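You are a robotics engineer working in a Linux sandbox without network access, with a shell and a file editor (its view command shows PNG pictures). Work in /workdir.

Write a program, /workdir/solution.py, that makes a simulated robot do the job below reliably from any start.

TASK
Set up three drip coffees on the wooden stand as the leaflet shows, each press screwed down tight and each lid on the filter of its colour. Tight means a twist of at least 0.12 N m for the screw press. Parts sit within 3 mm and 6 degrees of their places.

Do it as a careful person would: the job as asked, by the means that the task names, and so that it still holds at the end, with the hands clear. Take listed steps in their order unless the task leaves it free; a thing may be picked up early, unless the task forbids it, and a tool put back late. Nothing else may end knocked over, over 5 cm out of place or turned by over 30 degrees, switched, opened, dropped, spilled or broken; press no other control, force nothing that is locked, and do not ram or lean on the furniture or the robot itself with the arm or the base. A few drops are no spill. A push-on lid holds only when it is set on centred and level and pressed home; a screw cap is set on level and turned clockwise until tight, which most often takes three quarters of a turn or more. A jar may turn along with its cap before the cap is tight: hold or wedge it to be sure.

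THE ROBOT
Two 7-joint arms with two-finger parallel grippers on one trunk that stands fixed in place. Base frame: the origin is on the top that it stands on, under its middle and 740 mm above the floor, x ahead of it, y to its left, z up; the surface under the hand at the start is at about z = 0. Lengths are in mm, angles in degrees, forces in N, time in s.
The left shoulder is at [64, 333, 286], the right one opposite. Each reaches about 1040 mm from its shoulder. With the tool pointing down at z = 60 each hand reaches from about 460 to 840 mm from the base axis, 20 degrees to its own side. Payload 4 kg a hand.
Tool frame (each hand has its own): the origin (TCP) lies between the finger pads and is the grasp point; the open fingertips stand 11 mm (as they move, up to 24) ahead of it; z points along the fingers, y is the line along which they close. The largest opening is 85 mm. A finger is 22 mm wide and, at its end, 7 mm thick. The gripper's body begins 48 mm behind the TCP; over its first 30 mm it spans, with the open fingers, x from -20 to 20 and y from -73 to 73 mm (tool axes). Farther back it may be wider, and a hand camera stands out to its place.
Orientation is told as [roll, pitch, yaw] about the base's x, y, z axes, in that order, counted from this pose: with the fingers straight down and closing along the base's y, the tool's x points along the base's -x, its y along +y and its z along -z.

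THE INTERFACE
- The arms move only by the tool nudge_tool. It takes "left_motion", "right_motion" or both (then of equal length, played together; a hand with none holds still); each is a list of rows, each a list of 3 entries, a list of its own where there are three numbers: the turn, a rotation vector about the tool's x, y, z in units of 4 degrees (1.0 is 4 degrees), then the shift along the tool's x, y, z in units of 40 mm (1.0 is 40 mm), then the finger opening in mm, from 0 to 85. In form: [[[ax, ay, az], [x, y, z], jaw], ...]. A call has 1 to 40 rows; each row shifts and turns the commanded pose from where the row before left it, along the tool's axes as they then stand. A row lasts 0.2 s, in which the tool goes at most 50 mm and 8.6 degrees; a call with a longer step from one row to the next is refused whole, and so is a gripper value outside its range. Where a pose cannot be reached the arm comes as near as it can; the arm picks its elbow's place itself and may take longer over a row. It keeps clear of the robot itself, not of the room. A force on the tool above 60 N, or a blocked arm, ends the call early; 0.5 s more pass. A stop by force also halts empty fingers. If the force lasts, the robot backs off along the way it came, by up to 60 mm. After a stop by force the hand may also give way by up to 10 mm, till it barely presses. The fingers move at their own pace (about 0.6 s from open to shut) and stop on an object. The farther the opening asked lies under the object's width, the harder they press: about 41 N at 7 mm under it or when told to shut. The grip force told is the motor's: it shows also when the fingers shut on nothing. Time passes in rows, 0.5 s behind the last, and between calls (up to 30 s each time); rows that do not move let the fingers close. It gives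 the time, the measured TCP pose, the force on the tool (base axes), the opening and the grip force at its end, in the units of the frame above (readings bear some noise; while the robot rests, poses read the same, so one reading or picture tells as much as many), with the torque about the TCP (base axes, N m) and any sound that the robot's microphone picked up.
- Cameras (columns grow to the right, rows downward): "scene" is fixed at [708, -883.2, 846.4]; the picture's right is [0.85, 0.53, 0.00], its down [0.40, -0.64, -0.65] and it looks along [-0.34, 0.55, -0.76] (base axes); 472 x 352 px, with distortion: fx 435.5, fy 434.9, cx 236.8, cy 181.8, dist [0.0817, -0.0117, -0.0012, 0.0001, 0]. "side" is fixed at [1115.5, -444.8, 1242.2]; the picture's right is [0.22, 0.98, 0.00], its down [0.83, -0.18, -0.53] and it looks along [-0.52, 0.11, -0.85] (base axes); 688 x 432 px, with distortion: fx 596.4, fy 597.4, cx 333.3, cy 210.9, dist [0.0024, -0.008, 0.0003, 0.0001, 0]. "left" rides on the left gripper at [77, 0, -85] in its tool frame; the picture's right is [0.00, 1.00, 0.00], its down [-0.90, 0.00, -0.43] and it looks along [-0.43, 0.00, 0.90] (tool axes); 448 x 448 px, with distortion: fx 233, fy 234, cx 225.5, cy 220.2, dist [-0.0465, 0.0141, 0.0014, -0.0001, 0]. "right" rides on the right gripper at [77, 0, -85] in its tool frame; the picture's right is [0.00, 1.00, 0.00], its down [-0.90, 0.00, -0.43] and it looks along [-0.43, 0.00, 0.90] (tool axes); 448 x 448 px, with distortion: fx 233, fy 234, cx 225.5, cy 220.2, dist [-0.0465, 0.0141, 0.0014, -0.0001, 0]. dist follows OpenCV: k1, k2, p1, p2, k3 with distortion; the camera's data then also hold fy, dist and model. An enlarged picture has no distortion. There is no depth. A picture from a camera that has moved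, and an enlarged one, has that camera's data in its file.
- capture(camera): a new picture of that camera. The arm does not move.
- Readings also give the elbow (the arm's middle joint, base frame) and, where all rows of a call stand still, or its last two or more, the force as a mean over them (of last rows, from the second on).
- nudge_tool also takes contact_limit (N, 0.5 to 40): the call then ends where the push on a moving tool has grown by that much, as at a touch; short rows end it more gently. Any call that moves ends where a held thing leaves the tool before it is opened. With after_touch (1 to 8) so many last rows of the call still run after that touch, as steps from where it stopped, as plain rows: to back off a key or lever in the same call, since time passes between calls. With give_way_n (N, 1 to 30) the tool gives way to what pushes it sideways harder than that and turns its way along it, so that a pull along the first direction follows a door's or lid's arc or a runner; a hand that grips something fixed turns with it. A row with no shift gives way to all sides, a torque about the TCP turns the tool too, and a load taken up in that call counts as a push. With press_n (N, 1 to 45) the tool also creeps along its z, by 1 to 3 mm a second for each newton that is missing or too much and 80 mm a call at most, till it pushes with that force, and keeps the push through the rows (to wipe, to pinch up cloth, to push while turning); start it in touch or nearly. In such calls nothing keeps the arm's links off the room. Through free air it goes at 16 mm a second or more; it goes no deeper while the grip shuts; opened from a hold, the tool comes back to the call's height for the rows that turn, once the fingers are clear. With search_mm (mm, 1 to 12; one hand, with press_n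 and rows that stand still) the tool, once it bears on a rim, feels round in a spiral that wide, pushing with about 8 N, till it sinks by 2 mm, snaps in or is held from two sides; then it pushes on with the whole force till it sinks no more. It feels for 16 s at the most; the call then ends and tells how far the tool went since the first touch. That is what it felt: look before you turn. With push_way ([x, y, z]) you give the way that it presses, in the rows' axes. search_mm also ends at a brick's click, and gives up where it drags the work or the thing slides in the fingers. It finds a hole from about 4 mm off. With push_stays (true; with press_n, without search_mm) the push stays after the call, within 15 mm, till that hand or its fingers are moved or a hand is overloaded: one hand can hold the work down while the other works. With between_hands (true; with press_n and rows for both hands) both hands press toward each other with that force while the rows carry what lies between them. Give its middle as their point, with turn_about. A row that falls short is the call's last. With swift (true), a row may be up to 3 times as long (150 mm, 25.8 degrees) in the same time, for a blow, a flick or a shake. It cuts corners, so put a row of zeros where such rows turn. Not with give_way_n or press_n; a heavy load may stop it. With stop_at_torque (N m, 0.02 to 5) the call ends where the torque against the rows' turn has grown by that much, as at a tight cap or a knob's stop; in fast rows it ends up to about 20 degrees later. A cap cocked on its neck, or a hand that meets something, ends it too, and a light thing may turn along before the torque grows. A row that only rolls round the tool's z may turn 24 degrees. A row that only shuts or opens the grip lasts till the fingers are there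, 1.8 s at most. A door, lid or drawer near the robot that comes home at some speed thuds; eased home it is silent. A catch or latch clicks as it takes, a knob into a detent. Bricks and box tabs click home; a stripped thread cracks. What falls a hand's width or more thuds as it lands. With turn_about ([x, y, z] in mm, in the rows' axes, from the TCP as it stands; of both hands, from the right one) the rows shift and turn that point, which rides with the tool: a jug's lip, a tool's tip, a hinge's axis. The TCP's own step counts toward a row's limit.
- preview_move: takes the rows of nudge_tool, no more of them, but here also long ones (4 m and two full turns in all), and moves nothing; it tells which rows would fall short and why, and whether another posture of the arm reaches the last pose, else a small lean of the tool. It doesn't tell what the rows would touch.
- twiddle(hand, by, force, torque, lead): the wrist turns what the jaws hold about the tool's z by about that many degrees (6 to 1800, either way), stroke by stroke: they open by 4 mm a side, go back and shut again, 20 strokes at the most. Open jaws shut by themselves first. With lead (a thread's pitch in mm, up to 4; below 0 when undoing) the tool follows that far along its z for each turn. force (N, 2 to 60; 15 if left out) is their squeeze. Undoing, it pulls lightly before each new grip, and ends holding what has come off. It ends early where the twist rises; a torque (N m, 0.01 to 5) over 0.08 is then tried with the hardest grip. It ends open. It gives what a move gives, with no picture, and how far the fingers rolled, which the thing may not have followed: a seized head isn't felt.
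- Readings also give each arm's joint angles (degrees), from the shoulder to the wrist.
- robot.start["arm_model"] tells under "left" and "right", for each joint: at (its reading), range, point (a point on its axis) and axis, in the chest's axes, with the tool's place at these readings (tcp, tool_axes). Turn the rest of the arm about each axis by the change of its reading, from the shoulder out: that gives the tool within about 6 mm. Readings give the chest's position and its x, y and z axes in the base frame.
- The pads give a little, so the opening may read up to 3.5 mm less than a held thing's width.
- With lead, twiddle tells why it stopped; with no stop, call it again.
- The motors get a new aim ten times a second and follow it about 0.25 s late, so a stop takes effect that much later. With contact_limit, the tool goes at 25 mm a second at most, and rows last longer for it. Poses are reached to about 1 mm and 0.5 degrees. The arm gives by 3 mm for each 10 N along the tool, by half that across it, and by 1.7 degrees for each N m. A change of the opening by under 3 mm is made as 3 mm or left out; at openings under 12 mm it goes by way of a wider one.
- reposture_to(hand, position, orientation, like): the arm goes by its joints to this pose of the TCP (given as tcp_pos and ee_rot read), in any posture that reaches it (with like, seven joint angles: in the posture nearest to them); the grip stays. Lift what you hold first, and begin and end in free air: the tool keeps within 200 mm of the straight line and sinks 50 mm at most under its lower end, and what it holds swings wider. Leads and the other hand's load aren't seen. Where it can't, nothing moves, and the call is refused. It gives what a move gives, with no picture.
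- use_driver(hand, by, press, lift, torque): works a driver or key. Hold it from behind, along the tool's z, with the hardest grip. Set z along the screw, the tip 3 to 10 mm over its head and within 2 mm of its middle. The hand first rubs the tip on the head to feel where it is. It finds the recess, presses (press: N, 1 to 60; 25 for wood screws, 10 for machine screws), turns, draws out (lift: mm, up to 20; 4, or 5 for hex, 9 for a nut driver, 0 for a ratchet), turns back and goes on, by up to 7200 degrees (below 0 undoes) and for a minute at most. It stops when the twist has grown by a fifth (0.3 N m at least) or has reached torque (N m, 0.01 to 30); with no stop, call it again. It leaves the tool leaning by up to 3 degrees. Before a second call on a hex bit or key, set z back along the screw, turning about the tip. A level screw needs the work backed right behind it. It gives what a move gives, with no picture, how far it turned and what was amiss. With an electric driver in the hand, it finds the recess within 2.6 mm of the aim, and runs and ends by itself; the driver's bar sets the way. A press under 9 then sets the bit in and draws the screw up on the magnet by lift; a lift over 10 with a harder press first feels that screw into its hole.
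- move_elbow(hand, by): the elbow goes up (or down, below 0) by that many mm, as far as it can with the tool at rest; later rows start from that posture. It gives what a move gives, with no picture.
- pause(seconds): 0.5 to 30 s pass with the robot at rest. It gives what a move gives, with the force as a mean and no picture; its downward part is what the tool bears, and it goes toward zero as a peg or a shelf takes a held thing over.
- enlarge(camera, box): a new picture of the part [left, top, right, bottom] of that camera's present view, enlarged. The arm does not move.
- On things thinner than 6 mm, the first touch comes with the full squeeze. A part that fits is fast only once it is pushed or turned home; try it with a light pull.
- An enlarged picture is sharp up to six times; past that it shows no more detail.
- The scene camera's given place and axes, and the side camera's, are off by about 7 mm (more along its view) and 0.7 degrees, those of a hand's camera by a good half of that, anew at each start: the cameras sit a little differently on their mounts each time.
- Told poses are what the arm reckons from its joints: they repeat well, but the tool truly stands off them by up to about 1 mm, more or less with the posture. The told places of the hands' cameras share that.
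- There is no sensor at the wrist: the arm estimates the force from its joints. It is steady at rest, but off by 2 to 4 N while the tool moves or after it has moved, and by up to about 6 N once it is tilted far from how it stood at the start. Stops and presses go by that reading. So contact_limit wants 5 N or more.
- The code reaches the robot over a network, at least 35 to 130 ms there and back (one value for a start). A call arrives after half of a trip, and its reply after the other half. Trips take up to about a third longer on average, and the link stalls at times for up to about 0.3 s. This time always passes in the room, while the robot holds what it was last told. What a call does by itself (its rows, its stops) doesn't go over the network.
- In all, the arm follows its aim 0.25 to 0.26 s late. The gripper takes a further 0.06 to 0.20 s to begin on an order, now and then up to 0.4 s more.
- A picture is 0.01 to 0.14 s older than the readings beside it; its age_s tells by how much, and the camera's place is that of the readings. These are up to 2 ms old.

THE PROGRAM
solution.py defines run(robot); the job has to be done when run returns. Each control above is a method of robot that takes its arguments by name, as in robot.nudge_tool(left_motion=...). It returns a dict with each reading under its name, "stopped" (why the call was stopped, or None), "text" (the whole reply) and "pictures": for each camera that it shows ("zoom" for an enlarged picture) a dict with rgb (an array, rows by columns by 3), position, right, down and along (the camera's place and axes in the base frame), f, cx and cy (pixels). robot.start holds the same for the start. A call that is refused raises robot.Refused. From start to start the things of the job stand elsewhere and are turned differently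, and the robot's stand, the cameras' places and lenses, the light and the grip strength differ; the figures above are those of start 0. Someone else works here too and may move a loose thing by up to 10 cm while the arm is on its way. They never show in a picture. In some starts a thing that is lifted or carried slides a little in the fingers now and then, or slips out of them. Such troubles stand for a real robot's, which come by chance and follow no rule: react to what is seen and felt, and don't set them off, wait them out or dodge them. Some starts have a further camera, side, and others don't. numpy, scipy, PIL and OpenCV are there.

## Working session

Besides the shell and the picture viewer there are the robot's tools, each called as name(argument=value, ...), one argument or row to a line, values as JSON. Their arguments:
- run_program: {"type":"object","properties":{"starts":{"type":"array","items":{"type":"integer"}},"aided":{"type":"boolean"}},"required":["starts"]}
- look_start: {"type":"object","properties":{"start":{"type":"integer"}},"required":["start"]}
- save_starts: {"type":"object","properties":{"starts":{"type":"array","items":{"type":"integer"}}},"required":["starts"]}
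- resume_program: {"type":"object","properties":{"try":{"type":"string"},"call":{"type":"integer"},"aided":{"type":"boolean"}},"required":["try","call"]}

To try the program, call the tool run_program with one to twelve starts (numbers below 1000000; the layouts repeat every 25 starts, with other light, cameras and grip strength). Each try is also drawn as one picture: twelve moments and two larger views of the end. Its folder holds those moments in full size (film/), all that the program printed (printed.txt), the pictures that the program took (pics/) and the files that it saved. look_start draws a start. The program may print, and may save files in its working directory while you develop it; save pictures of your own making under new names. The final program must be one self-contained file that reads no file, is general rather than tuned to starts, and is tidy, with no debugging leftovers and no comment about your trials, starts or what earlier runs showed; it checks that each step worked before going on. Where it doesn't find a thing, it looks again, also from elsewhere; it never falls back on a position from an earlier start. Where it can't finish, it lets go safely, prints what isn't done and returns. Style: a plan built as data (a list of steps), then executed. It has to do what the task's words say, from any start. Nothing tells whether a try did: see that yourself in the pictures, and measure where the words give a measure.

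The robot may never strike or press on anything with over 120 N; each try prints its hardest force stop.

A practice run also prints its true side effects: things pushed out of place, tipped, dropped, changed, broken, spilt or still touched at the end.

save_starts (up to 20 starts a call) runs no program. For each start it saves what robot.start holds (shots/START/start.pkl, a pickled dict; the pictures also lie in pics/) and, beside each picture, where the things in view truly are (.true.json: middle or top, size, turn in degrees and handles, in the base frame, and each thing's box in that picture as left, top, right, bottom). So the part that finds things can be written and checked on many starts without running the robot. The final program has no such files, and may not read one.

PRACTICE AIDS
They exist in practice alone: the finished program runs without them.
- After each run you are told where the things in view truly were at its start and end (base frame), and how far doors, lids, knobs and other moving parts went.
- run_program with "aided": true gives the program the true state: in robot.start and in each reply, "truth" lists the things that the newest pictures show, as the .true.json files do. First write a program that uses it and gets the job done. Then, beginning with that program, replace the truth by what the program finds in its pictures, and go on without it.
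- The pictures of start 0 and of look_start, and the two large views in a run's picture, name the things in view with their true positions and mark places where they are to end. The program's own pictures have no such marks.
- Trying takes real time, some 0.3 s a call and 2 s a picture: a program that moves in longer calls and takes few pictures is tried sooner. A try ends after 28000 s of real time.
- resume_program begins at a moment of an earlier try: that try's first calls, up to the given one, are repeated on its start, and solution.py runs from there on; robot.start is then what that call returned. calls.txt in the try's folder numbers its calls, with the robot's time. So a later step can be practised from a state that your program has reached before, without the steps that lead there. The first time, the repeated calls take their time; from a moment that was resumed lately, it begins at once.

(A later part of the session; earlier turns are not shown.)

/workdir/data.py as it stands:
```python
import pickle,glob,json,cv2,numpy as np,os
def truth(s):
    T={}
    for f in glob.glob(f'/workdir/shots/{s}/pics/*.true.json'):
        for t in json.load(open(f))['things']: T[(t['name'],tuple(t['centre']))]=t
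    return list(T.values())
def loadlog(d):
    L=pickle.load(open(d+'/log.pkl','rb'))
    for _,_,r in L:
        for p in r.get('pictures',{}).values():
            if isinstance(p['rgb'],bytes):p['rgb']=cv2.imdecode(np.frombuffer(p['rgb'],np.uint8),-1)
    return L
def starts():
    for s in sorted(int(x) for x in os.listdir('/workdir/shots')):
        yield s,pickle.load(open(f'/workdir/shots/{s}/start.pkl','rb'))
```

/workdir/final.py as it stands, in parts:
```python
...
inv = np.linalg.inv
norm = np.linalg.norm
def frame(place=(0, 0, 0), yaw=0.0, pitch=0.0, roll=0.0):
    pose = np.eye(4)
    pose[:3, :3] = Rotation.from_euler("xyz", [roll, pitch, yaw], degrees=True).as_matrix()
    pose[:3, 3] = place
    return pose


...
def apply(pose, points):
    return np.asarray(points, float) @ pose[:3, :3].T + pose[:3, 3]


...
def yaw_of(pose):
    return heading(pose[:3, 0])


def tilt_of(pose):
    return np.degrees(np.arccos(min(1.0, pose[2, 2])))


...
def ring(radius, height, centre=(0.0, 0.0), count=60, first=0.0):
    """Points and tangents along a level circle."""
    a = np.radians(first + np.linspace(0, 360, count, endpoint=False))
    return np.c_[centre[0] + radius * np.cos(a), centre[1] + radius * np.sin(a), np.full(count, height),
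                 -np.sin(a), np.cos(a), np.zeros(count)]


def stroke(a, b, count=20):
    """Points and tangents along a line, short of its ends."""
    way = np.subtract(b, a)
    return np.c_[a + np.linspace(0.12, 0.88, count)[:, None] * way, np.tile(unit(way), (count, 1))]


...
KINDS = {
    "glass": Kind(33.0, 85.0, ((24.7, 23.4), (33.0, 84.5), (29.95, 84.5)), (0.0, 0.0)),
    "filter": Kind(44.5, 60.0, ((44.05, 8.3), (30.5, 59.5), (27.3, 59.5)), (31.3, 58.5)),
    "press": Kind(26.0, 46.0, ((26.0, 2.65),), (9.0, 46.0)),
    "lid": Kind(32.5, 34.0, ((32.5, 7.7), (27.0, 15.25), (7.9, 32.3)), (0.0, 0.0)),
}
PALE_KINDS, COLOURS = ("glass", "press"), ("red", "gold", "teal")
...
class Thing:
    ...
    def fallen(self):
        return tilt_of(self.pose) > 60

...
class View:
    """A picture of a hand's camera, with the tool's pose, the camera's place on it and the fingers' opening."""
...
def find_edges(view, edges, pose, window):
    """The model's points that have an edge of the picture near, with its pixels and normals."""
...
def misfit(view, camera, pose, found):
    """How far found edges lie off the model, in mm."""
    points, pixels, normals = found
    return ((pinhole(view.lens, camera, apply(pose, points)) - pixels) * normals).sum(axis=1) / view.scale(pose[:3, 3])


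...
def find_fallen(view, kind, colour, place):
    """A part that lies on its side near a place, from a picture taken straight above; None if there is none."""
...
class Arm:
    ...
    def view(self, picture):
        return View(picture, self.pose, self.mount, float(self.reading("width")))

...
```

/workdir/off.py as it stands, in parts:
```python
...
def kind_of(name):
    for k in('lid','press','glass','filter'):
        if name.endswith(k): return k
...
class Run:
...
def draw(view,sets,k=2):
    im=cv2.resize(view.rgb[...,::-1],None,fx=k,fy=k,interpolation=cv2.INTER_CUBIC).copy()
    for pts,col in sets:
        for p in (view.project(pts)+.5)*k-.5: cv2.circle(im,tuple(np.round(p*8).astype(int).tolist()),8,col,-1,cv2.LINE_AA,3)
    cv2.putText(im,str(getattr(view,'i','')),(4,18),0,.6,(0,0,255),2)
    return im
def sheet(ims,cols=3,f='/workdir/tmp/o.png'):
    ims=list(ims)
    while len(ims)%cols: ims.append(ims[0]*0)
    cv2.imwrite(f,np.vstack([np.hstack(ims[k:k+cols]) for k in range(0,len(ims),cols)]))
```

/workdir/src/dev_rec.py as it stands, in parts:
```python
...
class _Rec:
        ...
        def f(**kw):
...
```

run_program(
  starts=[26,2,8,6],
  aided=true,
)

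```text
start 26: the program ran to its end; ended at 9087 s after 4920 calls; force stops 0; side effects: none; picture: runs/026_start26/film.png
truly, at the start (base frame, mm): coffee stand middle [339.0, -184.0, 11.0], turned -46.0 degrees; milk glass middle [346.0, -4.0, 43.0], turned 64.0 degrees; red drip filter middle [200.0, 47.0, 30.0], turned 115.0 degrees; red filter lid middle [737.0, -272.0, 17.0], turned 58.0 degrees; milk glass middle [430.0, -109.0, 43.0], turned -96.0 degrees; gold drip filter middle [173.0, 199.0, 30.0], turned -45.0 degrees; gold filter lid middle [704.0, -452.0, 17.0], turned 154.0 degrees; milk glass middle [413.0, 73.0, 43.0], turned 139.0 degrees; teal drip filter middle [130.0, -178.0, 30.0], turned -118.0 degrees; teal filter lid middle [469.0, -472.0, 17.0], turned -106.0 degrees; screw press middle [527.0, -187.0, 23.0], turned -49.0 degrees; screw press middle [393.0, -381.0, 23.0], turned 142.0 degrees; screw press middle [541.0, -77.0, 23.0], turned 62.0 degrees; leaflet middle [589.0, 130.0, 133.0], turned -47.0 degrees
truly, at the end (base frame, mm): coffee stand middle [339.0, -184.0, 11.0], turned -46.0 degrees; milk glass middle [346.0, -4.0, 43.0], turned 64.0 degrees; red drip filter middle [200.0, 47.0, 30.0], turned 115.0 degrees; red filter lid middle [737.0, -272.0, 17.0], turned 58.0 degrees; milk glass middle [425.0, -98.0, 30.0], turned 121.0 degrees; gold drip filter middle [339.0, 189.0, 30.0], turned -14.0 degrees; gold filter lid middle [704.0, -452.0, 17.0], turned 154.0 degrees; milk glass middle [417.0, 83.0, 43.0], turned 127.0 degrees; teal drip filter middle [127.0, -179.0, 44.0], turned -180.0 degrees; teal filter lid middle [469.0, -472.0, 17.0], turned -106.0 degrees; screw press middle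 [526.0, -195.0, 18.0], turned 90.0 degrees; screw press middle [393.0, -381.0, 23.0], turned 142.0 degrees; screw press middle [575.0, -89.0, 13.0], turned 159.0 degrees
)] fallen [('press', array([417., 204.]))]
again lid: no hand can stand the press up
glass missing [('glass', ''), ('filter', 'teal')] fallen [('press', array([417., 204.]))]
again glass: no hand can stand the press up
glass missing [('filter', 'teal')] fallen [('press', array([417., 204.])), ('glass', array([426., -96.]))]
again glass: no hand can stand the press up
glass missing [('filter', 'teal')] fallen [('press', array([417., 204.])), ('glass', array([426., -96.]))]
again glass: no hand can stand the press up
lay filter: the right arm was stopped: stopped in row 17 (right hand): the held thing left the tool; the commanded pose is now the measured one
cannot lay filter
filter missing [('filter', 'gold'), ('filter', 'teal')] fallen [('press', array([417., 204.])), ('glass', array([426., -96.]))]
again filter: no hand can stand the press up
filter missing [('filter', 'gold'), ('filter', 'teal')] fallen [('press', array([417., 204.])), ('glass', array([426., -96.]))]
again filter: no hand can stand the press up
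filter missing [('filter', 'gold'), ('filter', 'teal')] fallen [('press', array([417., 204.])), ('glass', array([426., -96.]))]
again filter: no hand can stand the press up
press missing [('press', ''), ('filter', 'gold'), ('filter', 'teal')] fallen [('press', array([417., 204.])), ('glass', array([426., -96.]))]
again press: no hand can stand the press up
press missing [('filter', 'gold'), ('filter', 'teal')] fallen [('press', array([417., 204.])), ('glass', array([426., -96.])), ('press', array([ 295., -700.]))]
again press: no hand can stand the press up
press missing [('filter', 'gold'), ('filter', 'teal')] fallen [('press', array([417., 204.])), ('glass', array([426., -96.])), ('press', array([ 295., -700.]))]
again press: no hand can stand the press up
cannot lay lid
lid missing [('filter', 'gold'), ('filter', 'teal')] fallen [('press', array([417., 204.])), ('glass', array([426., -96.])), ('press', array([ 295., -700.]))]
again lid: no hand can stand the press up
lid missing [('filter', 'gold'), ('filter', 'teal')] fallen [('press', array([417., 204.])), ('glass', array([426., -96.])), ('press', array([ 295., -700.]))]
again lid: no hand can stand the press up
lid missing [('filter', 'gold'), ('filter', 'teal')] fallen [('press', array([417., 204.])), ('glass', array([426., -96.])), ('press', array([ 295., -700.]))]
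again lid: no hand can stand the press up
Not done: again press; again lid; again glass; again filter; again press; again lid

start 2: the program ran to its end; ended at 1019 s after 869 calls; force stops 0; side effects: none; picture: runs/026_start2/film.png
truly, at the start (base frame, mm): coffee stand middle [360.0, -206.0, 11.0], turned -45.0 degrees; milk glass middle [439.0, -130.0, 43.0], turned -134.0 degrees; red drip filter middle [150.0, 98.0, 30.0], turned 29.0 degrees; red filter lid middle [800.0, -186.0, 17.0], turned 61.0 degrees; milk glass middle [483.0, -29.0, 43.0], turned 123.0 degrees; gold drip filter middle [359.0, 57.0, 30.0], turned -19.0 degrees; gold filter lid middle [578.0, -478.0, 17.0], turned -93.0 degrees; milk glass middle [300.0, -389.0, 43.0], turned -118.0 degrees; teal drip filter middle [151.0, -203.0, 30.0], turned 128.0 degrees; teal filter lid middle [552.0, -350.0, 17.0], turned 128.0 degrees; screw press middle [409.0, -414.0, 23.0], turned 31.0 degrees; screw press middle [647.0, -305.0, 23.0], turned -13.0 degrees; screw press middle [742.0, -426.0, 23.0], turned 116.0 degrees; leaflet middle [615.0, 87.0, 133.0], turned -45.0 degrees
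truly, at the end (base frame, mm): coffee stand middle [360.0, -206.0, 11.0], turned -45.0 degrees; milk glass middle [439.0, -130.0, 43.0], turned -134.0 degrees; red drip filter middle [136.0, 45.0, 37.0], turned -112.0 degrees; red filter lid middle [800.0, -186.0, 17.0], turned 61.0 degrees; milk glass middle [481.0, -24.0, 43.0], turned -18.0 degrees; gold drip filter middle [359.0, 57.0, 30.0], turned -19.0 degrees; gold filter lid middle [578.0, -478.0, 17.0], turned -93.0 degrees; milk glass middle [301.0, -391.0, 43.0], turned -116.0 degrees; teal drip filter middle [232.0, -365.0, 30.0], turned -66.0 degrees; teal filter lid middle [552.0, -350.0, 17.0], turned 128.0 degrees; screw press middle [409.0, -414.0, 23.0], turned 31.0 degrees; screw press middle [647.0, -305.0, 23.0], turned -13.0 degrees; screw press middle [705.0, -438.0, 23.0], turned -30.0 degrees
lay glass: the left arm has no room to look from
glass missing [] fallen [('glass', array([483., -24.]))]
solution.py:1294: UserWarning: Gimbal lock detected. Setting third angle to zero since it is not possible to uniquely determine all angles.
  gap = min(self.gap(arm, there, spare, load.grip.opening) for there in (pose, shifted(pose, rise * UP), arm.raised(pose, 120)))
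  stood up
again filter: the filter's ears do not show
filter missing [] fallen []
press missing [] fallen [('press', array([ 705., -439.]))]
  stood up
cannot lay lid
lay glass: the left arm finds no clear way
lay glass: the left arm finds no clear way
lay glass: the left arm finds no clear way
filter missing [] fallen [('red filter', array([135.,  38.]))]
again filter: the fingers did not get the red filter
filter missing [('filter', 'red')] fallen []
cannot lay press
cannot lay lid
Not done: lay glass; again glass

start 8: the program ran to its end; ended at 805 s after 424 calls; force stops 0; side effects: none; picture: runs/026_start8/film.png
truly, at the start (base frame, mm): coffee stand middle [302.0, -123.0, 11.0], turned -45.0 degrees; milk glass middle [285.0, 71.0, 43.0], turned -42.0 degrees; red drip filter middle [161.0, 196.0, 30.0], turned 33.0 degrees; red filter lid middle [485.0, -486.0, 17.0], turned -130.0 degrees; milk glass middle [130.0, -193.0, 43.0], turned -37.0 degrees; gold drip filter middle [395.0, 19.0, 30.0], turned -108.0 degrees; gold filter lid middle [509.0, -277.0, 17.0], turned -130.0 degrees; milk glass middle [241.0, -433.0, 43.0], turned -126.0 degrees; teal drip filter middle [106.0, 86.0, 30.0], turned -132.0 degrees; teal filter lid middle [613.0, -227.0, 17.0], turned -165.0 degrees; screw press middle [271.0, -340.0, 23.0], turned -49.0 degrees; screw press middle [386.0, -360.0, 23.0], turned -74.0 degrees; screw press middle [765.0, -266.0, 23.0], turned -139.0 degrees; leaflet middle [577.0, 141.0, 133.0], turned -43.0 degrees
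truly, at the end (base frame, mm): coffee stand middle [302.0, -123.0, 11.0], turned -45.0 degrees; milk glass middle [285.0, 68.0, 30.0], turned 61.0 degrees; red drip filter middle [181.0, 135.0, 37.0], turned -80.0 degrees; red filter lid middle [485.0, -486.0, 17.0], turned -130.0 degrees; milk glass middle [157.0, -178.0, 43.0], turned -35.0 degrees; gold drip filter middle [443.0, 65.0, 37.0], turned 49.0 degrees; gold filter lid middle [509.0, -277.0, 17.0], turned -130.0 degrees; milk glass middle [241.0, -433.0, 43.0], turned -126.0 degrees; teal drip filter middle [106.0, 86.0, 30.0], turned -132.0 degrees; teal filter lid middle [613.0, -227.0, 17.0], turned -165.0 degrees; screw press middle [271.0, -340.0, 23.0], turned -49.0 degrees; screw press middle [386.0, -360.0, 23.0], turned -74.0 degrees; screw press middle [765.0, -266.0, 23.0], turned -139.0 degrees; leaflet middle [577.0, 141.0, 133.0], turned -43.0 degrees
e it is not possible to uniquely determine all angles.
  gap = min(self.gap(arm, there, spare, load.grip.opening) for there in (pose, shifted(pose, rise * UP), arm.raised(pose, 120)))
again glass: the left arm was stopped: stopped in row 4 (left hand): the held thing left the tool; the commanded pose is now the measured one
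glass missing [] fallen [('glass', array([ 156., -179.]))]
  stood up
filter missing [('filter', 'gold')] fallen []
lay press: the right arm has no room to look from
lay press: the right arm has no room to look from
lay press: the right arm has no room to look from
cannot lay lid
lay glass: the left arm has no room to look from
lay glass: the left arm has no room to look from
glass missing [] fallen [('gold filter', array([444.,  65.])), ('glass', array([283.,  68.]))]
again glass: the right arm has no room to look from
glass missing [] fallen [('gold filter', array([444.,  65.])), ('glass', array([283.,  68.]))]
again glass: the left arm has no room to look from
glass missing [] fallen [('gold filter', array([444.,  65.])), ('glass', array([283.,  68.]))]
again glass: the right arm has no room to look from
filter missing [] fallen [('gold filter', array([444.,  65.])), ('glass', array([283.,  68.])), ('red filter', array([181., 135.]))]
again filter: the right arm has no room to look from
filter missing [] fallen [('gold filter', array([444.,  65.])), ('glass', array([283.,  68.])), ('red filter', array([181., 135.]))]
again filter: the left arm has no room to look from
filter missing [] fallen [('gold filter', array([444.,  65.])), ('glass', array([283.,  68.])), ('red filter', array([181., 135.]))]
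again filter: the right arm has no room to look from
lay press: the left arm has no room to look from
lay press: the right arm has no room to look from
lay press: the right arm has no room to look from
cannot lay lid
lid missing [] fallen [('gold filter', array([444.,  65.])), ('glass', array([283.,  68.])), ('red filter', array([181., 135.]))]
again lid: the left arm has no room to look from
lid missing [] fallen [('gold filter', array([444.,  65.])), ('glass', array([283.,  68.])), ('red filter', array([181., 135.]))]
again lid: the right arm has no room to look from
lid missing [] fallen [('gold filter', array([444.,  65.])), ('glass', array([283.,  68.])), ('red filter', array([181., 135.]))]
again lid: the right arm has no room to look from
Not done: lay press; again press; again glass; again filter; lay press; again press; again lid

start 6: the program ran to its end; ended at 1201 s after 590 calls; force stops 0; side effects: none; picture: runs/026_start6/film.png
truly, at the start (base frame, mm): coffee stand middle [372.0, -203.0, 11.0], turned -47.0 degrees; milk glass middle [210.0, -217.0, 43.0], turned -174.0 degrees; red drip filter middle [130.0, -82.0, 30.0], turned 126.0 degrees; red filter lid middle [582.0, -217.0, 17.0], turned 43.0 degrees; milk glass middle [735.0, -299.0, 43.0], turned -95.0 degrees; gold drip filter middle [226.0, 105.0, 30.0], turned 23.0 degrees; gold filter lid middle [507.0, -464.0, 17.0], turned -163.0 degrees; milk glass middle [493.0, -14.0, 43.0], turned 45.0 degrees; teal drip filter middle [302.0, -308.0, 30.0], turned 49.0 degrees; teal filter lid middle [642.0, -519.0, 17.0], turned -98.0 degrees; screw press middle [379.0, -420.0, 23.0], turned 63.0 degrees; screw press middle [572.0, -376.0, 23.0], turned 137.0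 degrees; screw press middle [431.0, -91.0, 23.0], turned -156.0 degrees; leaflet middle [631.0, 71.0, 133.0], turned -46.0 degrees
truly, at the end (base frame, mm): coffee stand middle [372.0, -203.0, 11.0], turned -47.0 degrees; milk glass middle [221.0, -222.0, 43.0], turned -157.0 degrees; red drip filter middle [130.0, -82.0, 30.0], turned 126.0 degrees; red filter lid middle [582.0, -217.0, 17.0], turned 43.0 degrees; milk glass middle [735.0, -299.0, 43.0], turned -95.0 degrees; gold drip filter middle [232.0, 55.0, 30.0], turned 115.0 degrees; gold filter lid middle [507.0, -464.0, 17.0], turned -163.0 degrees; milk glass middle [491.0, -12.0, 43.0], turned 30.0 degrees; teal drip filter middle [295.0, -327.0, 30.0], turned 140.0 degrees; teal filter lid middle [642.0, -519.0, 17.0], turned -98.0 degrees; screw press middle [382.0, -429.0, 23.0], turned 53.0 degrees; screw press middle [572.0, -376.0, 23.0], turned 137.0 degrees; screw press middle [424.0, -91.0, 23.0], turned -150.0 degrees
glass missing [] fallen [('glass', array([489., -11.]))]
solution.py:1294: UserWarning: Gimbal lock detected. Setting third angle to zero since it is not possible to uniquely determine all angles.
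  gap = min(self.gap(arm, there, spare, load.grip.opening) for there in (pose, shifted(pose, rise * UP), arm.raised(pose, 120)))
  stood up
filter missing [] fallen [('teal filter', array([ 354., -318.]))]
again filter: the teal filter is not where it was
filter missing [] fallen []
press missing [] fallen [('press', array([ 385., -423.]))]
  stood up
cannot lay lid
glass missing [] fallen [('glass', array([ 219., -223.]))]
  stood up
filter missing [] fallen [('gold filter', array([239.,  44.]))]
again filter: the fingers did not get the gold filter
filter missing [('filter', 'gold')] fallen []
press missing [] fallen [('press', array([422., -92.])), ('gold filter', array([236.,  55.]))]
  stood up
  stood up
cannot lay lid
All three coffees are set up.
```

```bash
cd /workdir && cat > tmp/fallen.py <<'E'
import sys,time,pickle,os,re; sys.path.insert(0,'/workdir')
from off import *
import final
np.set_printoptions(precision=1,suppress=True)
def harvest(runs):
    out=[]
    for d in runs:
        R=Run(d); seen=[]; last=None
        for l in open('runs/'+d+'/lines.txt'):
            m=re.match(r'(\d+) enlarge',l)
            if m: last=int(m[1])
            m=re.match(r'  # find_fallen (\w+) at \[\s*(\S+)\s+(\S+?)\s*\]',l)
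            if m:
                k=m[1]; P=np.array([float(m[2]),float(m[3])])
                if any(k==a and norm(P-b)<25 for a,b in seen): continue
                seen.append((k,P)); v=R.view(last)
                T=[t for t in v.truth if kind_of(t['name'])==k and t['tilt']>50 and norm(t['centre'][:2]-P)<60]
                out.append((d,last,k,P,T[0] if T else None,(v.lens,v.tool,inv(v.tool)@v.pose,v.opening)))
    return out
if __name__=='__main__':
    if sys.argv[1]=='h': D=harvest(sys.argv[2:]); pickle.dump(D,open('tmp/fallen.pkl','wb')); print(len(D),sum(d[4] is not None for d in D)); sys.exit()
    fe=final.fit_edges; last={}
    def spy(*a,**k):
        r=fe(*a,**k); last['r']=r; last['e']=a[1]; return r
    final.fit_edges=spy; ims=[]; neg=[]
    for d,i,k,P,t,va in pickle.load(open('tmp/fallen.pkl','rb')):
        if sys.argv[1] not in(k,'all','neg') or sys.argv[1]=='neg' and t: continue
        v=View(*va); v.i=i
        c='' if k in PALE_KINDS else t['name'].split()[0] if t else max(COLOURS,key=lambda c:v.masks[c].mean())
        p=find_fallen(v,k,c,frame((*P,0))); Q,a=last['r']
        if t or p is not None:
            print(d[4:],i,k,t and (t['centre'],t['tilt']),'agree %.2f'%a,None if p is None else (apply(p,[0,0,KINDS[k].height/2]),round(tilt_of(p))))
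            ims.append(cv2.resize(draw(v,[(apply(Q,last['e'][:,:3]),(0,0,255))],1),(400,400)))
        else: neg.append(round(a,2))
    print('negatives',sorted(neg)[-12:],len(neg))
    if ims: sheet(ims[:12],4)
E
python3 tmp/fallen.py h 026_start{26,2,8,6}; python3 tmp/fallen.py filter
```

```text
94 29
start26 133 filter ([127.0, -179.0, 44.0], 90) agree 0.33 None
start26 313 filter ([127.0, -179.0, 44.0], 90) agree 0.36 None
start26 896 filter ([127.0, -179.0, 44.0], 90) agree 0.34 None
start26 1380 filter ([127.0, -179.0, 44.0], 90) agree 0.24 None
start26 1402 filter ([127.0, -179.0, 44.0], 90) agree 0.24 None
start26 2203 filter ([339.0, 189.0, 30.0], 180) agree 0.20 None
start26 2295 filter ([339.0, 189.0, 30.0], 180) agree 0.23 None
start26 2356 filter ([339.0, 189.0, 30.0], 180) agree 0.20 None
start26 4117 filter ([339.0, 189.0, 30.0], 180) agree 0.26 None
start2 420 filter ([134.0, 38.0, 37.0], 105) agree 0.40 None
start2 456 filter ([134.0, 38.0, 37.0], 105) agree 0.34 None
start2 515 filter ([134.0, 38.0, 37.0], 105) agree 0.52 (array([135. ,  38.3,  38.5]), 104)
start8 152 filter ([443.0, 65.0, 37.0], 105) agree 0.45 None
start8 422 filter ([181.0, 135.0, 37.0], 105) agree 0.49 (array([181.3, 135.1,  39.4]), 105)
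start6 147 filter ([354.0, -319.0, 37.0], 105) agree 0.44 None
start6 284 filter ([238.0, 44.0, 37.0], 105) agree 0.45 (array([238.6,  44. ,  38.2]), 104)
start6 394 filter ([236.0, 54.0, 37.0], 105) agree 0.45 (array([237.7,  53.7,  39.1]), 107)
negatives [np.float64(0.18), np.float64(0.2), np.float64(0.2), np.float64(0.2), np.float64(0.2), np.float64(0.21), np.float64(0.22), np.float64(0.22), np.float64(0.22), np.float64(0.23), np.float64(0.24), np.float64(0.25)] 15
```

View /workdir/tmp/o.png

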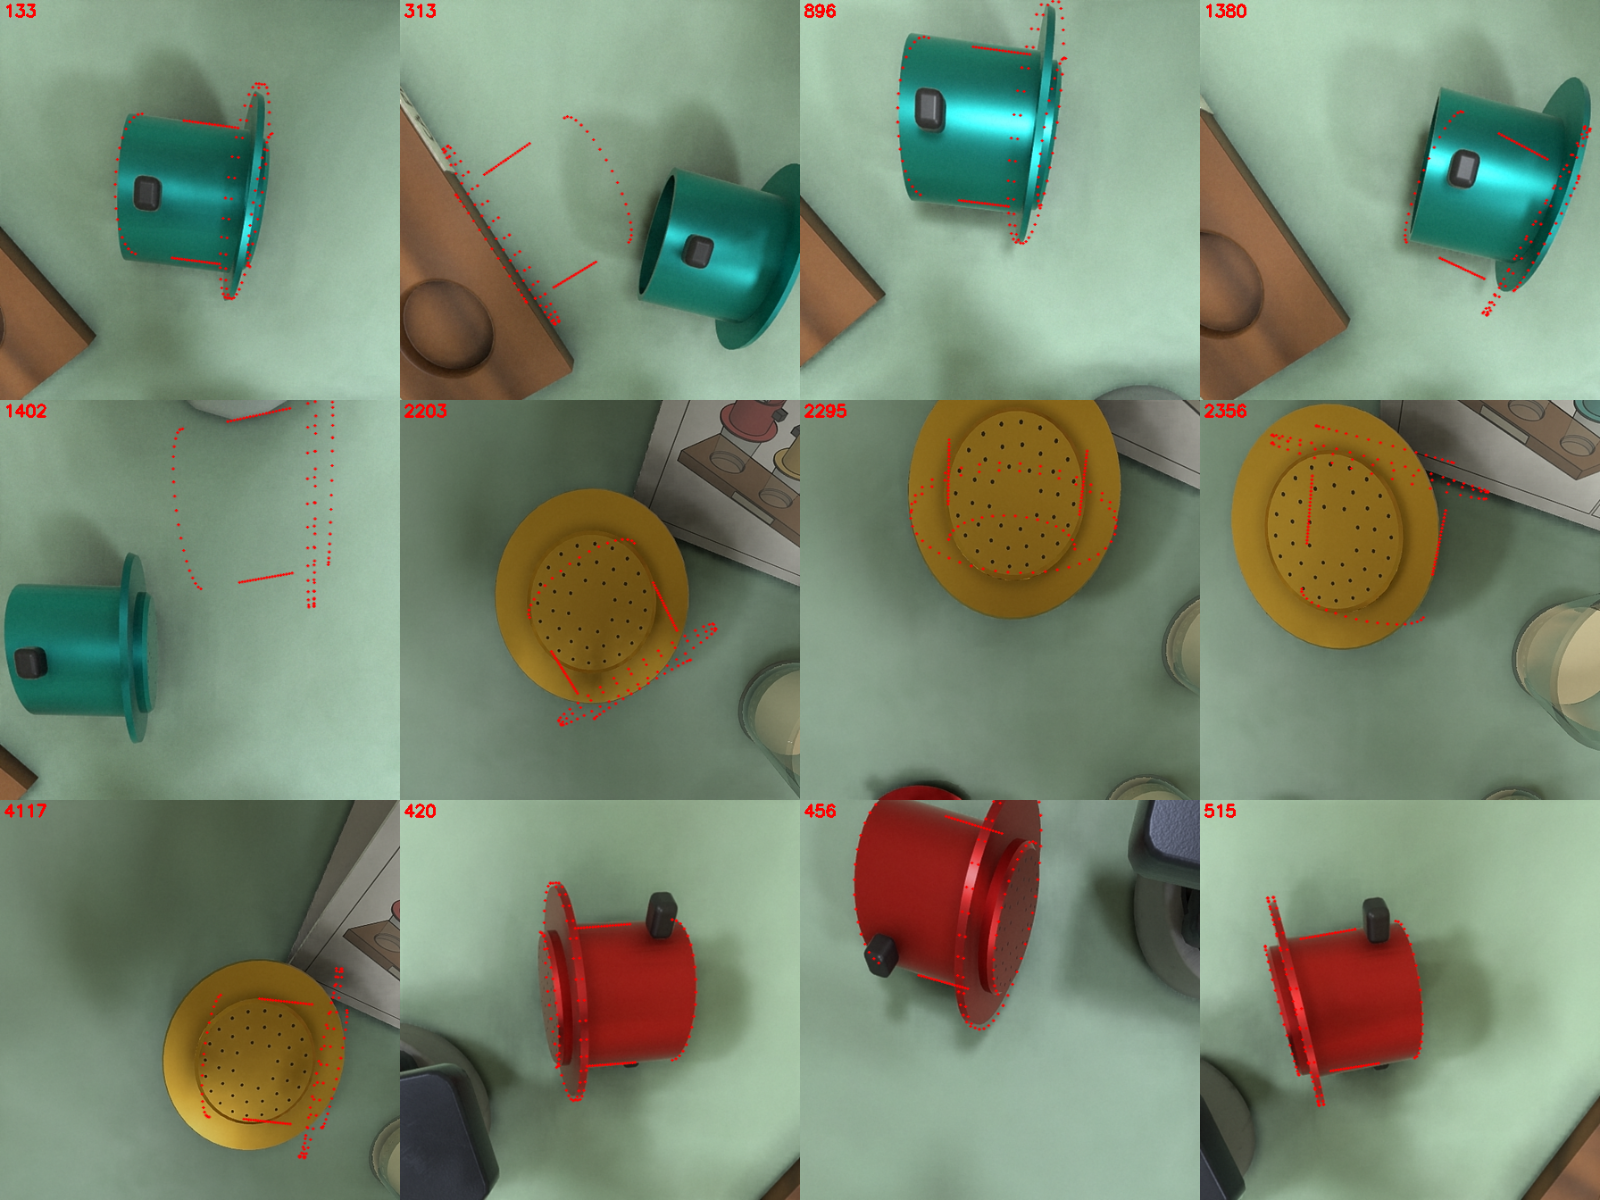

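```bash
cd /workdir && for r in 2 6 8; do grep -B5 -A0 "TROUBLE the fingers did not\|TROUBLE the filter's ears do not\|TROUBLE the teal filter is not\|left the tool;.*one$" runs/026_start$r/lines.txt | grep -v "capture\|enlarge\|identify\|locate" | sed 's/ q \[.*//; s/, /,/g' | cut -c1-150; done; python3 tmp/fallen.py press; cp tmp/o.png tmp/o1.png; python3 tmp/fallen.py glass
```

```text
### TROUBLE the filter's ears do not show
--
  # choose_turn right red filter polar [ 49. 449.  46. -56. -44.  -0.] -> [ 54. 418.  43.  96.  36.   0.] [150.4,98.1,11.4] yaw -30 tilt 24.0
517 nudge r 14  t 608.1 [138.1,38.0,110.6] [0.3,-44.4,172.7] F [0.9,0.9,0.5] Tz 0.12 w 85.3 0.1
518 nudge r 13 {'contact_limit': 7} t 611.2 [137.7,37.6,45.8] [0.3,-44.4,172.8] F [-1.5,2.1,-0.8] Tz 0.26 w 85.3 0.0
519 nudge r 1  t 612.4 [137.7,37.5,46.0] [0.4,-44.4,172.7] F [-1.2,1.8,0.8] Tz 0.22 w 64.0 28.4
520 nudge r 1  t 613.5 [137.7,37.6,44.7] [-0.3,-44.5,173.2] F [0.2,2.0,1.0] Tz 0.25 w 85.3 0.1
### TROUBLE the fingers did not get the red filter
160 nudge l 3  t 347.8 [300.5,-310.6,87.8] [-0.2,-46.0,-119.9] F [-1.5,0.5,-1.4] Tz 0.24 w 85.3 0.0
161 nudge l 1  t 348.6 [300.3,-310.5,88.4] [-0.1,-46.0,-119.9] F [-1.4,0.0,-1.0] Tz 0.2 w 85.3 0.0
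163 nudge l 21  t 353.6 [275.3,-237.9,170.1] [-0.1,-0.3,111.0] F [-1.0,3.8,-2.6] Tz 0.16 w 85.3 0.0
### TROUBLE the teal filter is not where it was
--
  # choose_turn right gold filter polar [ 50. 596.  46. -28. -44.   0.] -> [ 91. 436.  43. -91.  36.   0.] [225.6,105.6,11.4] yaw 180 tilt 24.0
286 nudge r 13  t 634.2 [241.0,45.2,111.0] [0.0,-44.2,-157.0] F [0.2,3.7,-0.1] Tz 0.46 w 85.3 0.0
287 nudge r 14 {'contact_limit': 7} t 637.6 [240.4,45.2,46.6] [0.1,-44.2,-157.0] F [0.3,3.0,0.0] Tz 0.44 w 85.3 0.0
288 nudge r 1  t 638.8 [240.9,45.3,47.4] [0.3,-44.1,-157.1] F [0.3,2.7,2.3] Tz 0.39 w 63.7 35.3
289 nudge r 1  t 639.8 [240.7,45.2,46.4] [0.3,-44.1,-157.1] F [0.3,1.8,-1.1] Tz 0.27 w 85.3 0.0
### TROUBLE the fingers did not get the gold filter
  # choose_turn left glass polar [ -61.  556.   32. -116.   35.   -0.] -> [-53. 473.  58.  83. -50.   0.] [135.6,-168.5,0.0] yaw -150 tilt 0.0
96 nudge l 21  t 176.3 [150.7,-167.4,97.2] [-0.3,35.2,3.1] F [-1.6,-0.5,0.9] Tz -0.05 w 85.0 0.0
97 nudge l 13 {'contact_limit': 7} t 179.4 [150.7,-168.0,32.1] [-0.3,35.2,3.1] F [-0.2,-1.4,0.6] Tz -0.18 w 85.0 0.0
98 nudge l 1  t 180.6 [150.8,-168.2,32.2] [-0.4,35.2,3.1] F [0.1,-1.9,1.0] Tz -0.14 w 63.2 24.7
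99 nudge l 4  t 182.0 [150.7,-168.5,76.8] [-0.2,35.5,3.3] F [-0.3,-0.5,-1.2] Tz -0.13 w 53.0 0.1
### TROUBLE the left arm was stopped: stopped in row 4 (left hand): the held thing left the tool; the commanded pose is now the measured one
start26 288 press ([526.0, -195.0, 18.0], 109) agree 0.79 (array([ 526. , -193.4,   19. ]), 111)
start26 433 press None agree 0.56 (array([416.5, 204.2,  41.1]), 106)
start26 3114 press ([575.0, -89.0, 13.0], 116) agree 0.89 (array([575.1, -89. ,  13.7]), 116)
start26 3204 press None agree 0.62 (array([ 300.4, -705.4,   45.4]), 104)
start2 169 press ([704.0, -438.0, 13.0], 116) agree 0.92 (array([ 704.8, -438.7,   13.8]), 116)
start6 201 press ([385.0, -424.0, 18.0], 109) agree 0.82 (array([ 384.7, -423.4,   19.7]), 111)
start6 537 press ([421.0, -93.0, 18.0], 109) agree 0.80 (array([422. , -92. ,  20.8]), 112)
negatives [np.float64(0.25), np.float64(0.26), np.float64(0.27), np.float64(0.27), np.float64(0.27), np.float64(0.28), np.float64(0.31), np.float64(0.32), np.float64(0.32), np.float64(0.33), np.float64(0.36), np.float64(0.37)] 20
start26 91 glass ([416.0, 82.0, 30.0], 86) agree 0.60 (array([417.2,  81.2,  27.2]), 85)
start26 1354 glass ([425.0, -98.0, 30.0], 86) agree 0.45 None
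start2 95 glass ([484.0, -25.0, 30.0], 86) agree 0.56 (array([482.8, -24.4,  27.5]), 85)
start8 94 glass ([134.0, -168.0, 30.0], 86) agree 0.50 (array([ 135.6, -168.5,   27.6]), 85)
start8 395 glass ([285.0, 68.0, 30.0], 86) agree 0.59 (array([282.8,  67.7,  28.2]), 85)
start6 100 glass ([490.0, -11.0, 30.0], 86) agree 0.59 (array([488.7, -11.1,  27.9]), 86)
start6 243 glass ([217.0, -225.0, 30.0], 86) agree 0.47 (array([ 219.2, -223.2,   28. ]), 85)
negatives [np.float64(0.23), np.float64(0.25), np.float64(0.25), np.float64(0.26), np.float64(0.26), np.float64(0.26), np.float64(0.27), np.float64(0.28), np.float64(0.29), np.float64(0.3), np.float64(0.31), np.float64(0.32)] 26
```

View /workdir/tmp/o1.png

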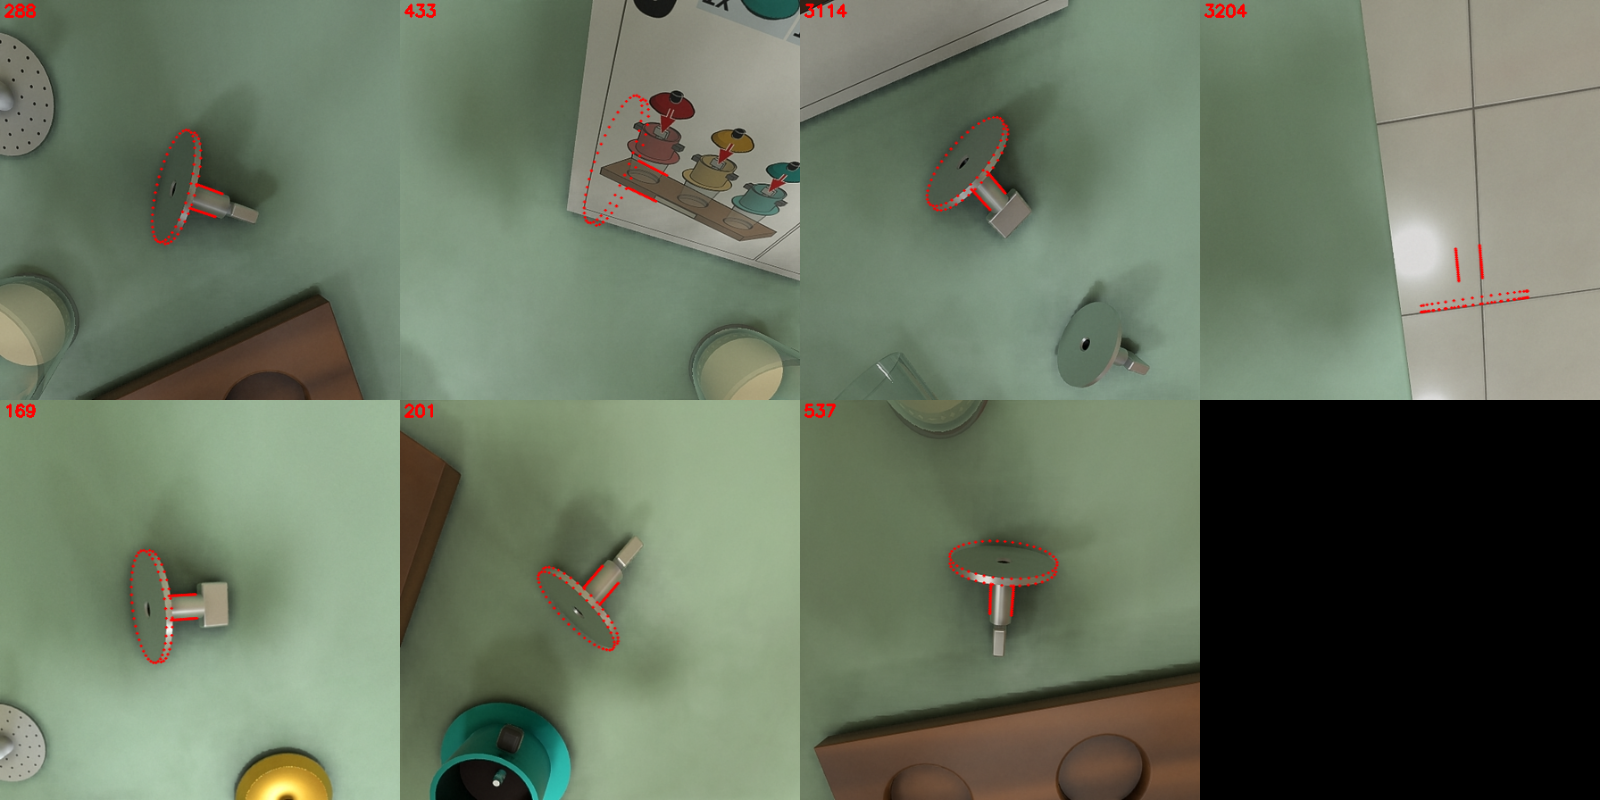

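View /workdir/tmp/o.png

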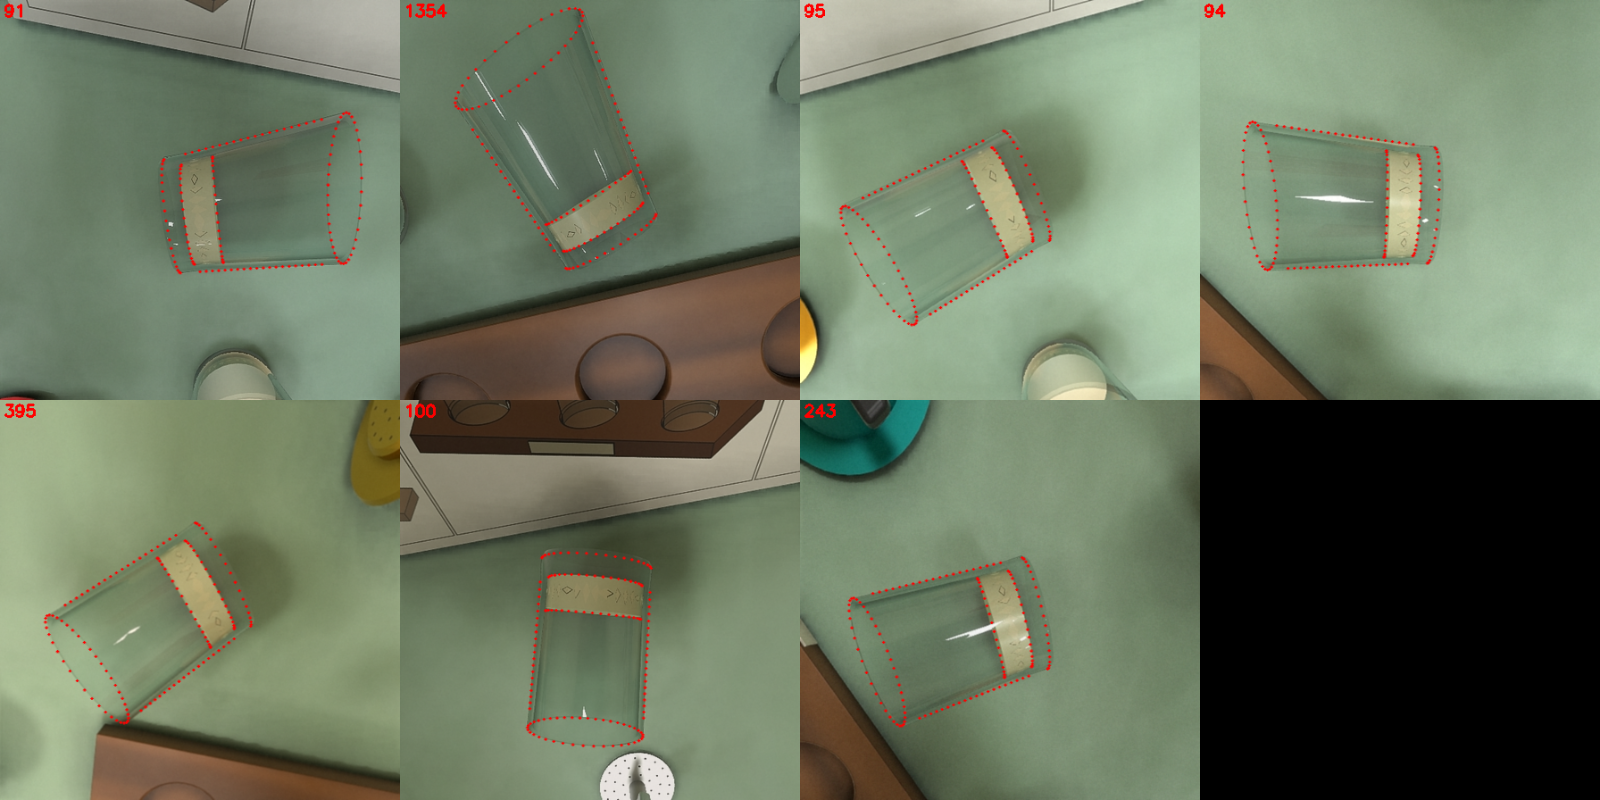

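```bash
cd /workdir && cat > tmp/dimfit.py <<'E'
import sys,pickle; sys.path.insert(0,'/workdir'); sys.path.insert(0,'/workdir/tmp')
from off import *
import final
np.set_printoptions(precision=1,suppress=True)
D=pickle.load(open('tmp/fallen.pkl','rb'))
R=Run('025_start26')
for i in (110,114,118):
    v=R.view(i); t=[t for t in v.truth if t['tilt']>60][0]; D.append(('x',i,'lid',np.array(t['centre'][:2]),t,(v.lens,v.tool,inv(v.tool)@v.pose,v.opening)))
pickle.dump(D,open('tmp/fallen2.pkl','wb'))
fe=final.fit_edges; last={}
def spy(*a,**k):
    r=fe(*a,**k); last['r']=r; return r
final.fit_edges=spy
M={'glass':(86.1,30,[('r',33,84.5),('a',24.7,23.4),('a',23.6,10),('a',27.1,0.3),('s',27.3,33,0,85)]),
   'filter':(105,37,[('a',44.4,6),('a',44.4,8.3),('a',30.5,59.5),('r',28,0),('s',29,30,12,45)]),
   'lid':(136,18,[('r',32.5,6),('r',26.5,0),('r',24.3,0)])}
def E(m,a,b):
    if m[0]=='s': return np.vstack([stroke((0,s*a,m[3]),(0,s*b,m[4])) for s in(-1,1)])
    e=ring(a,b,count=40); return e if m[0]=='r' else e[12:29]
for k,(tilt,mid,ms) in M.items():
    lying=frame((0,0,mid),pitch=tilt)@frame((0,0,-KINDS[k].height/2)); S=[]
    for d,i,kk,P,t,va in D:
        if kk==k and t and abs(t['tilt']-tilt)<3:
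            v=View(*va); find_fallen(v,k,'red',frame((*t['centre'][:2],0))); S.append((v,np.array([*t['centre'][:2],yaw_of(last['r'][0])]),np.array(t['centre'][:2])))
    x=np.r_[np.ravel([m[1:3] for m in ms]),np.ravel([s[1] for s in S])]; n=2*len(ms); x0=x.copy()
    for w in (2,1.5,1,.7):
        pose=lambda x,j:frame((*x[n+3*j:n+3*j+2],0),x[n+3*j+2])@lying
        F=[]
        for j,(v,_,_) in enumerate(S):
            for q,m in enumerate(ms):
                e=E(m,*x[2*q:2*q+2]); pts,px,nn=find_edges(v,e,pose(x,j),w)
                F.append((j,q,[int(np.argmin(norm(e[:,:3]-p,axis=1))) for p in pts],px,nn,len(e)))
        def res(x,split=False):
            r=[misfit(S[j][0],S[j][0].pose,pose(x,j),(E(ms[q],*x[2*q:2*q+2])[ix,:3],px,nn)) for j,q,ix,px,nn,_ in F]
            return r if split else np.concatenate(r+[0.3*(x[:n]-x0[:n])]+[x[n+3*j:n+3*j+2]-s[2] for j,s in enumerate(S)])
        x=least_squares(res,x,loss='cauchy',f_scale=.3).x
    r=res(x,True)
    for q,m in enumerate(ms): print(k,m,'->',x[2*q:2*q+2],'share',np.round([np.sum(abs(a)<.4)/f[5] for a,f in zip(r,F) if f[1]==q],1))
E
python3 tmp/dimfit.py
```

```text
glass ('r', 33, 84.5) -> [31.5 85.5] share [0.9 0.5 0.8 0.9 0.8 0.9 0.7]
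glass ('a', 24.7, 23.4) -> [25.1 24.6] share [0.6 0.4 0.6 0.4 0.6 0.5 0.3]
glass ('a', 23.6, 10) -> [23.6  9.5] share [0.9 1.  0.9 0.9 1.  1.  1. ]
glass ('a', 27.1, 0.3) -> [25.7 -0.5] share [0.9 0.8 0.5 1.  0.5 0.9 0.9]
glass ('s', 27.3, 33, 0, 85) -> [25.8 33.1] share [0.8 0.4 0.9 0.6 0.7 0.8 0.7]
filter ('a', 44.4, 6) -> [42.9  6.1] share [0.9 0.7 1.  0.9 0.9 0.9 0.9 0.9]
filter ('a', 44.4, 8.3) -> [43.8  9.2] share [1.  0.8 1.  0.9 0.9 1.  0.9 1. ]
filter ('a', 30.5, 59.5) -> [30.2 60.4] share [1.  0.7 1.  0.9 0.9 1.  1.  0.5]
filter ('r', 28, 0) -> [26.2  0.3] share [1.  0.9 0.6 0.9 0.8 1.  1.  1. ]
filter ('s', 29, 30, 12, 45) -> [30.4 30.5] share [0.8 0.4 0.7 1.  0.6 0.6 0.9 0.4]
lid ('r', 32.5, 6) -> [32.8  6.4] share [0.8 0.6 0.8]
lid ('r', 26.5, 0) -> [26.6  1.1] share [0.8 0.8 0.8]
lid ('r', 24.3, 0) -> [23.3 -0.5] share [0.8 0.9 0.8]
```

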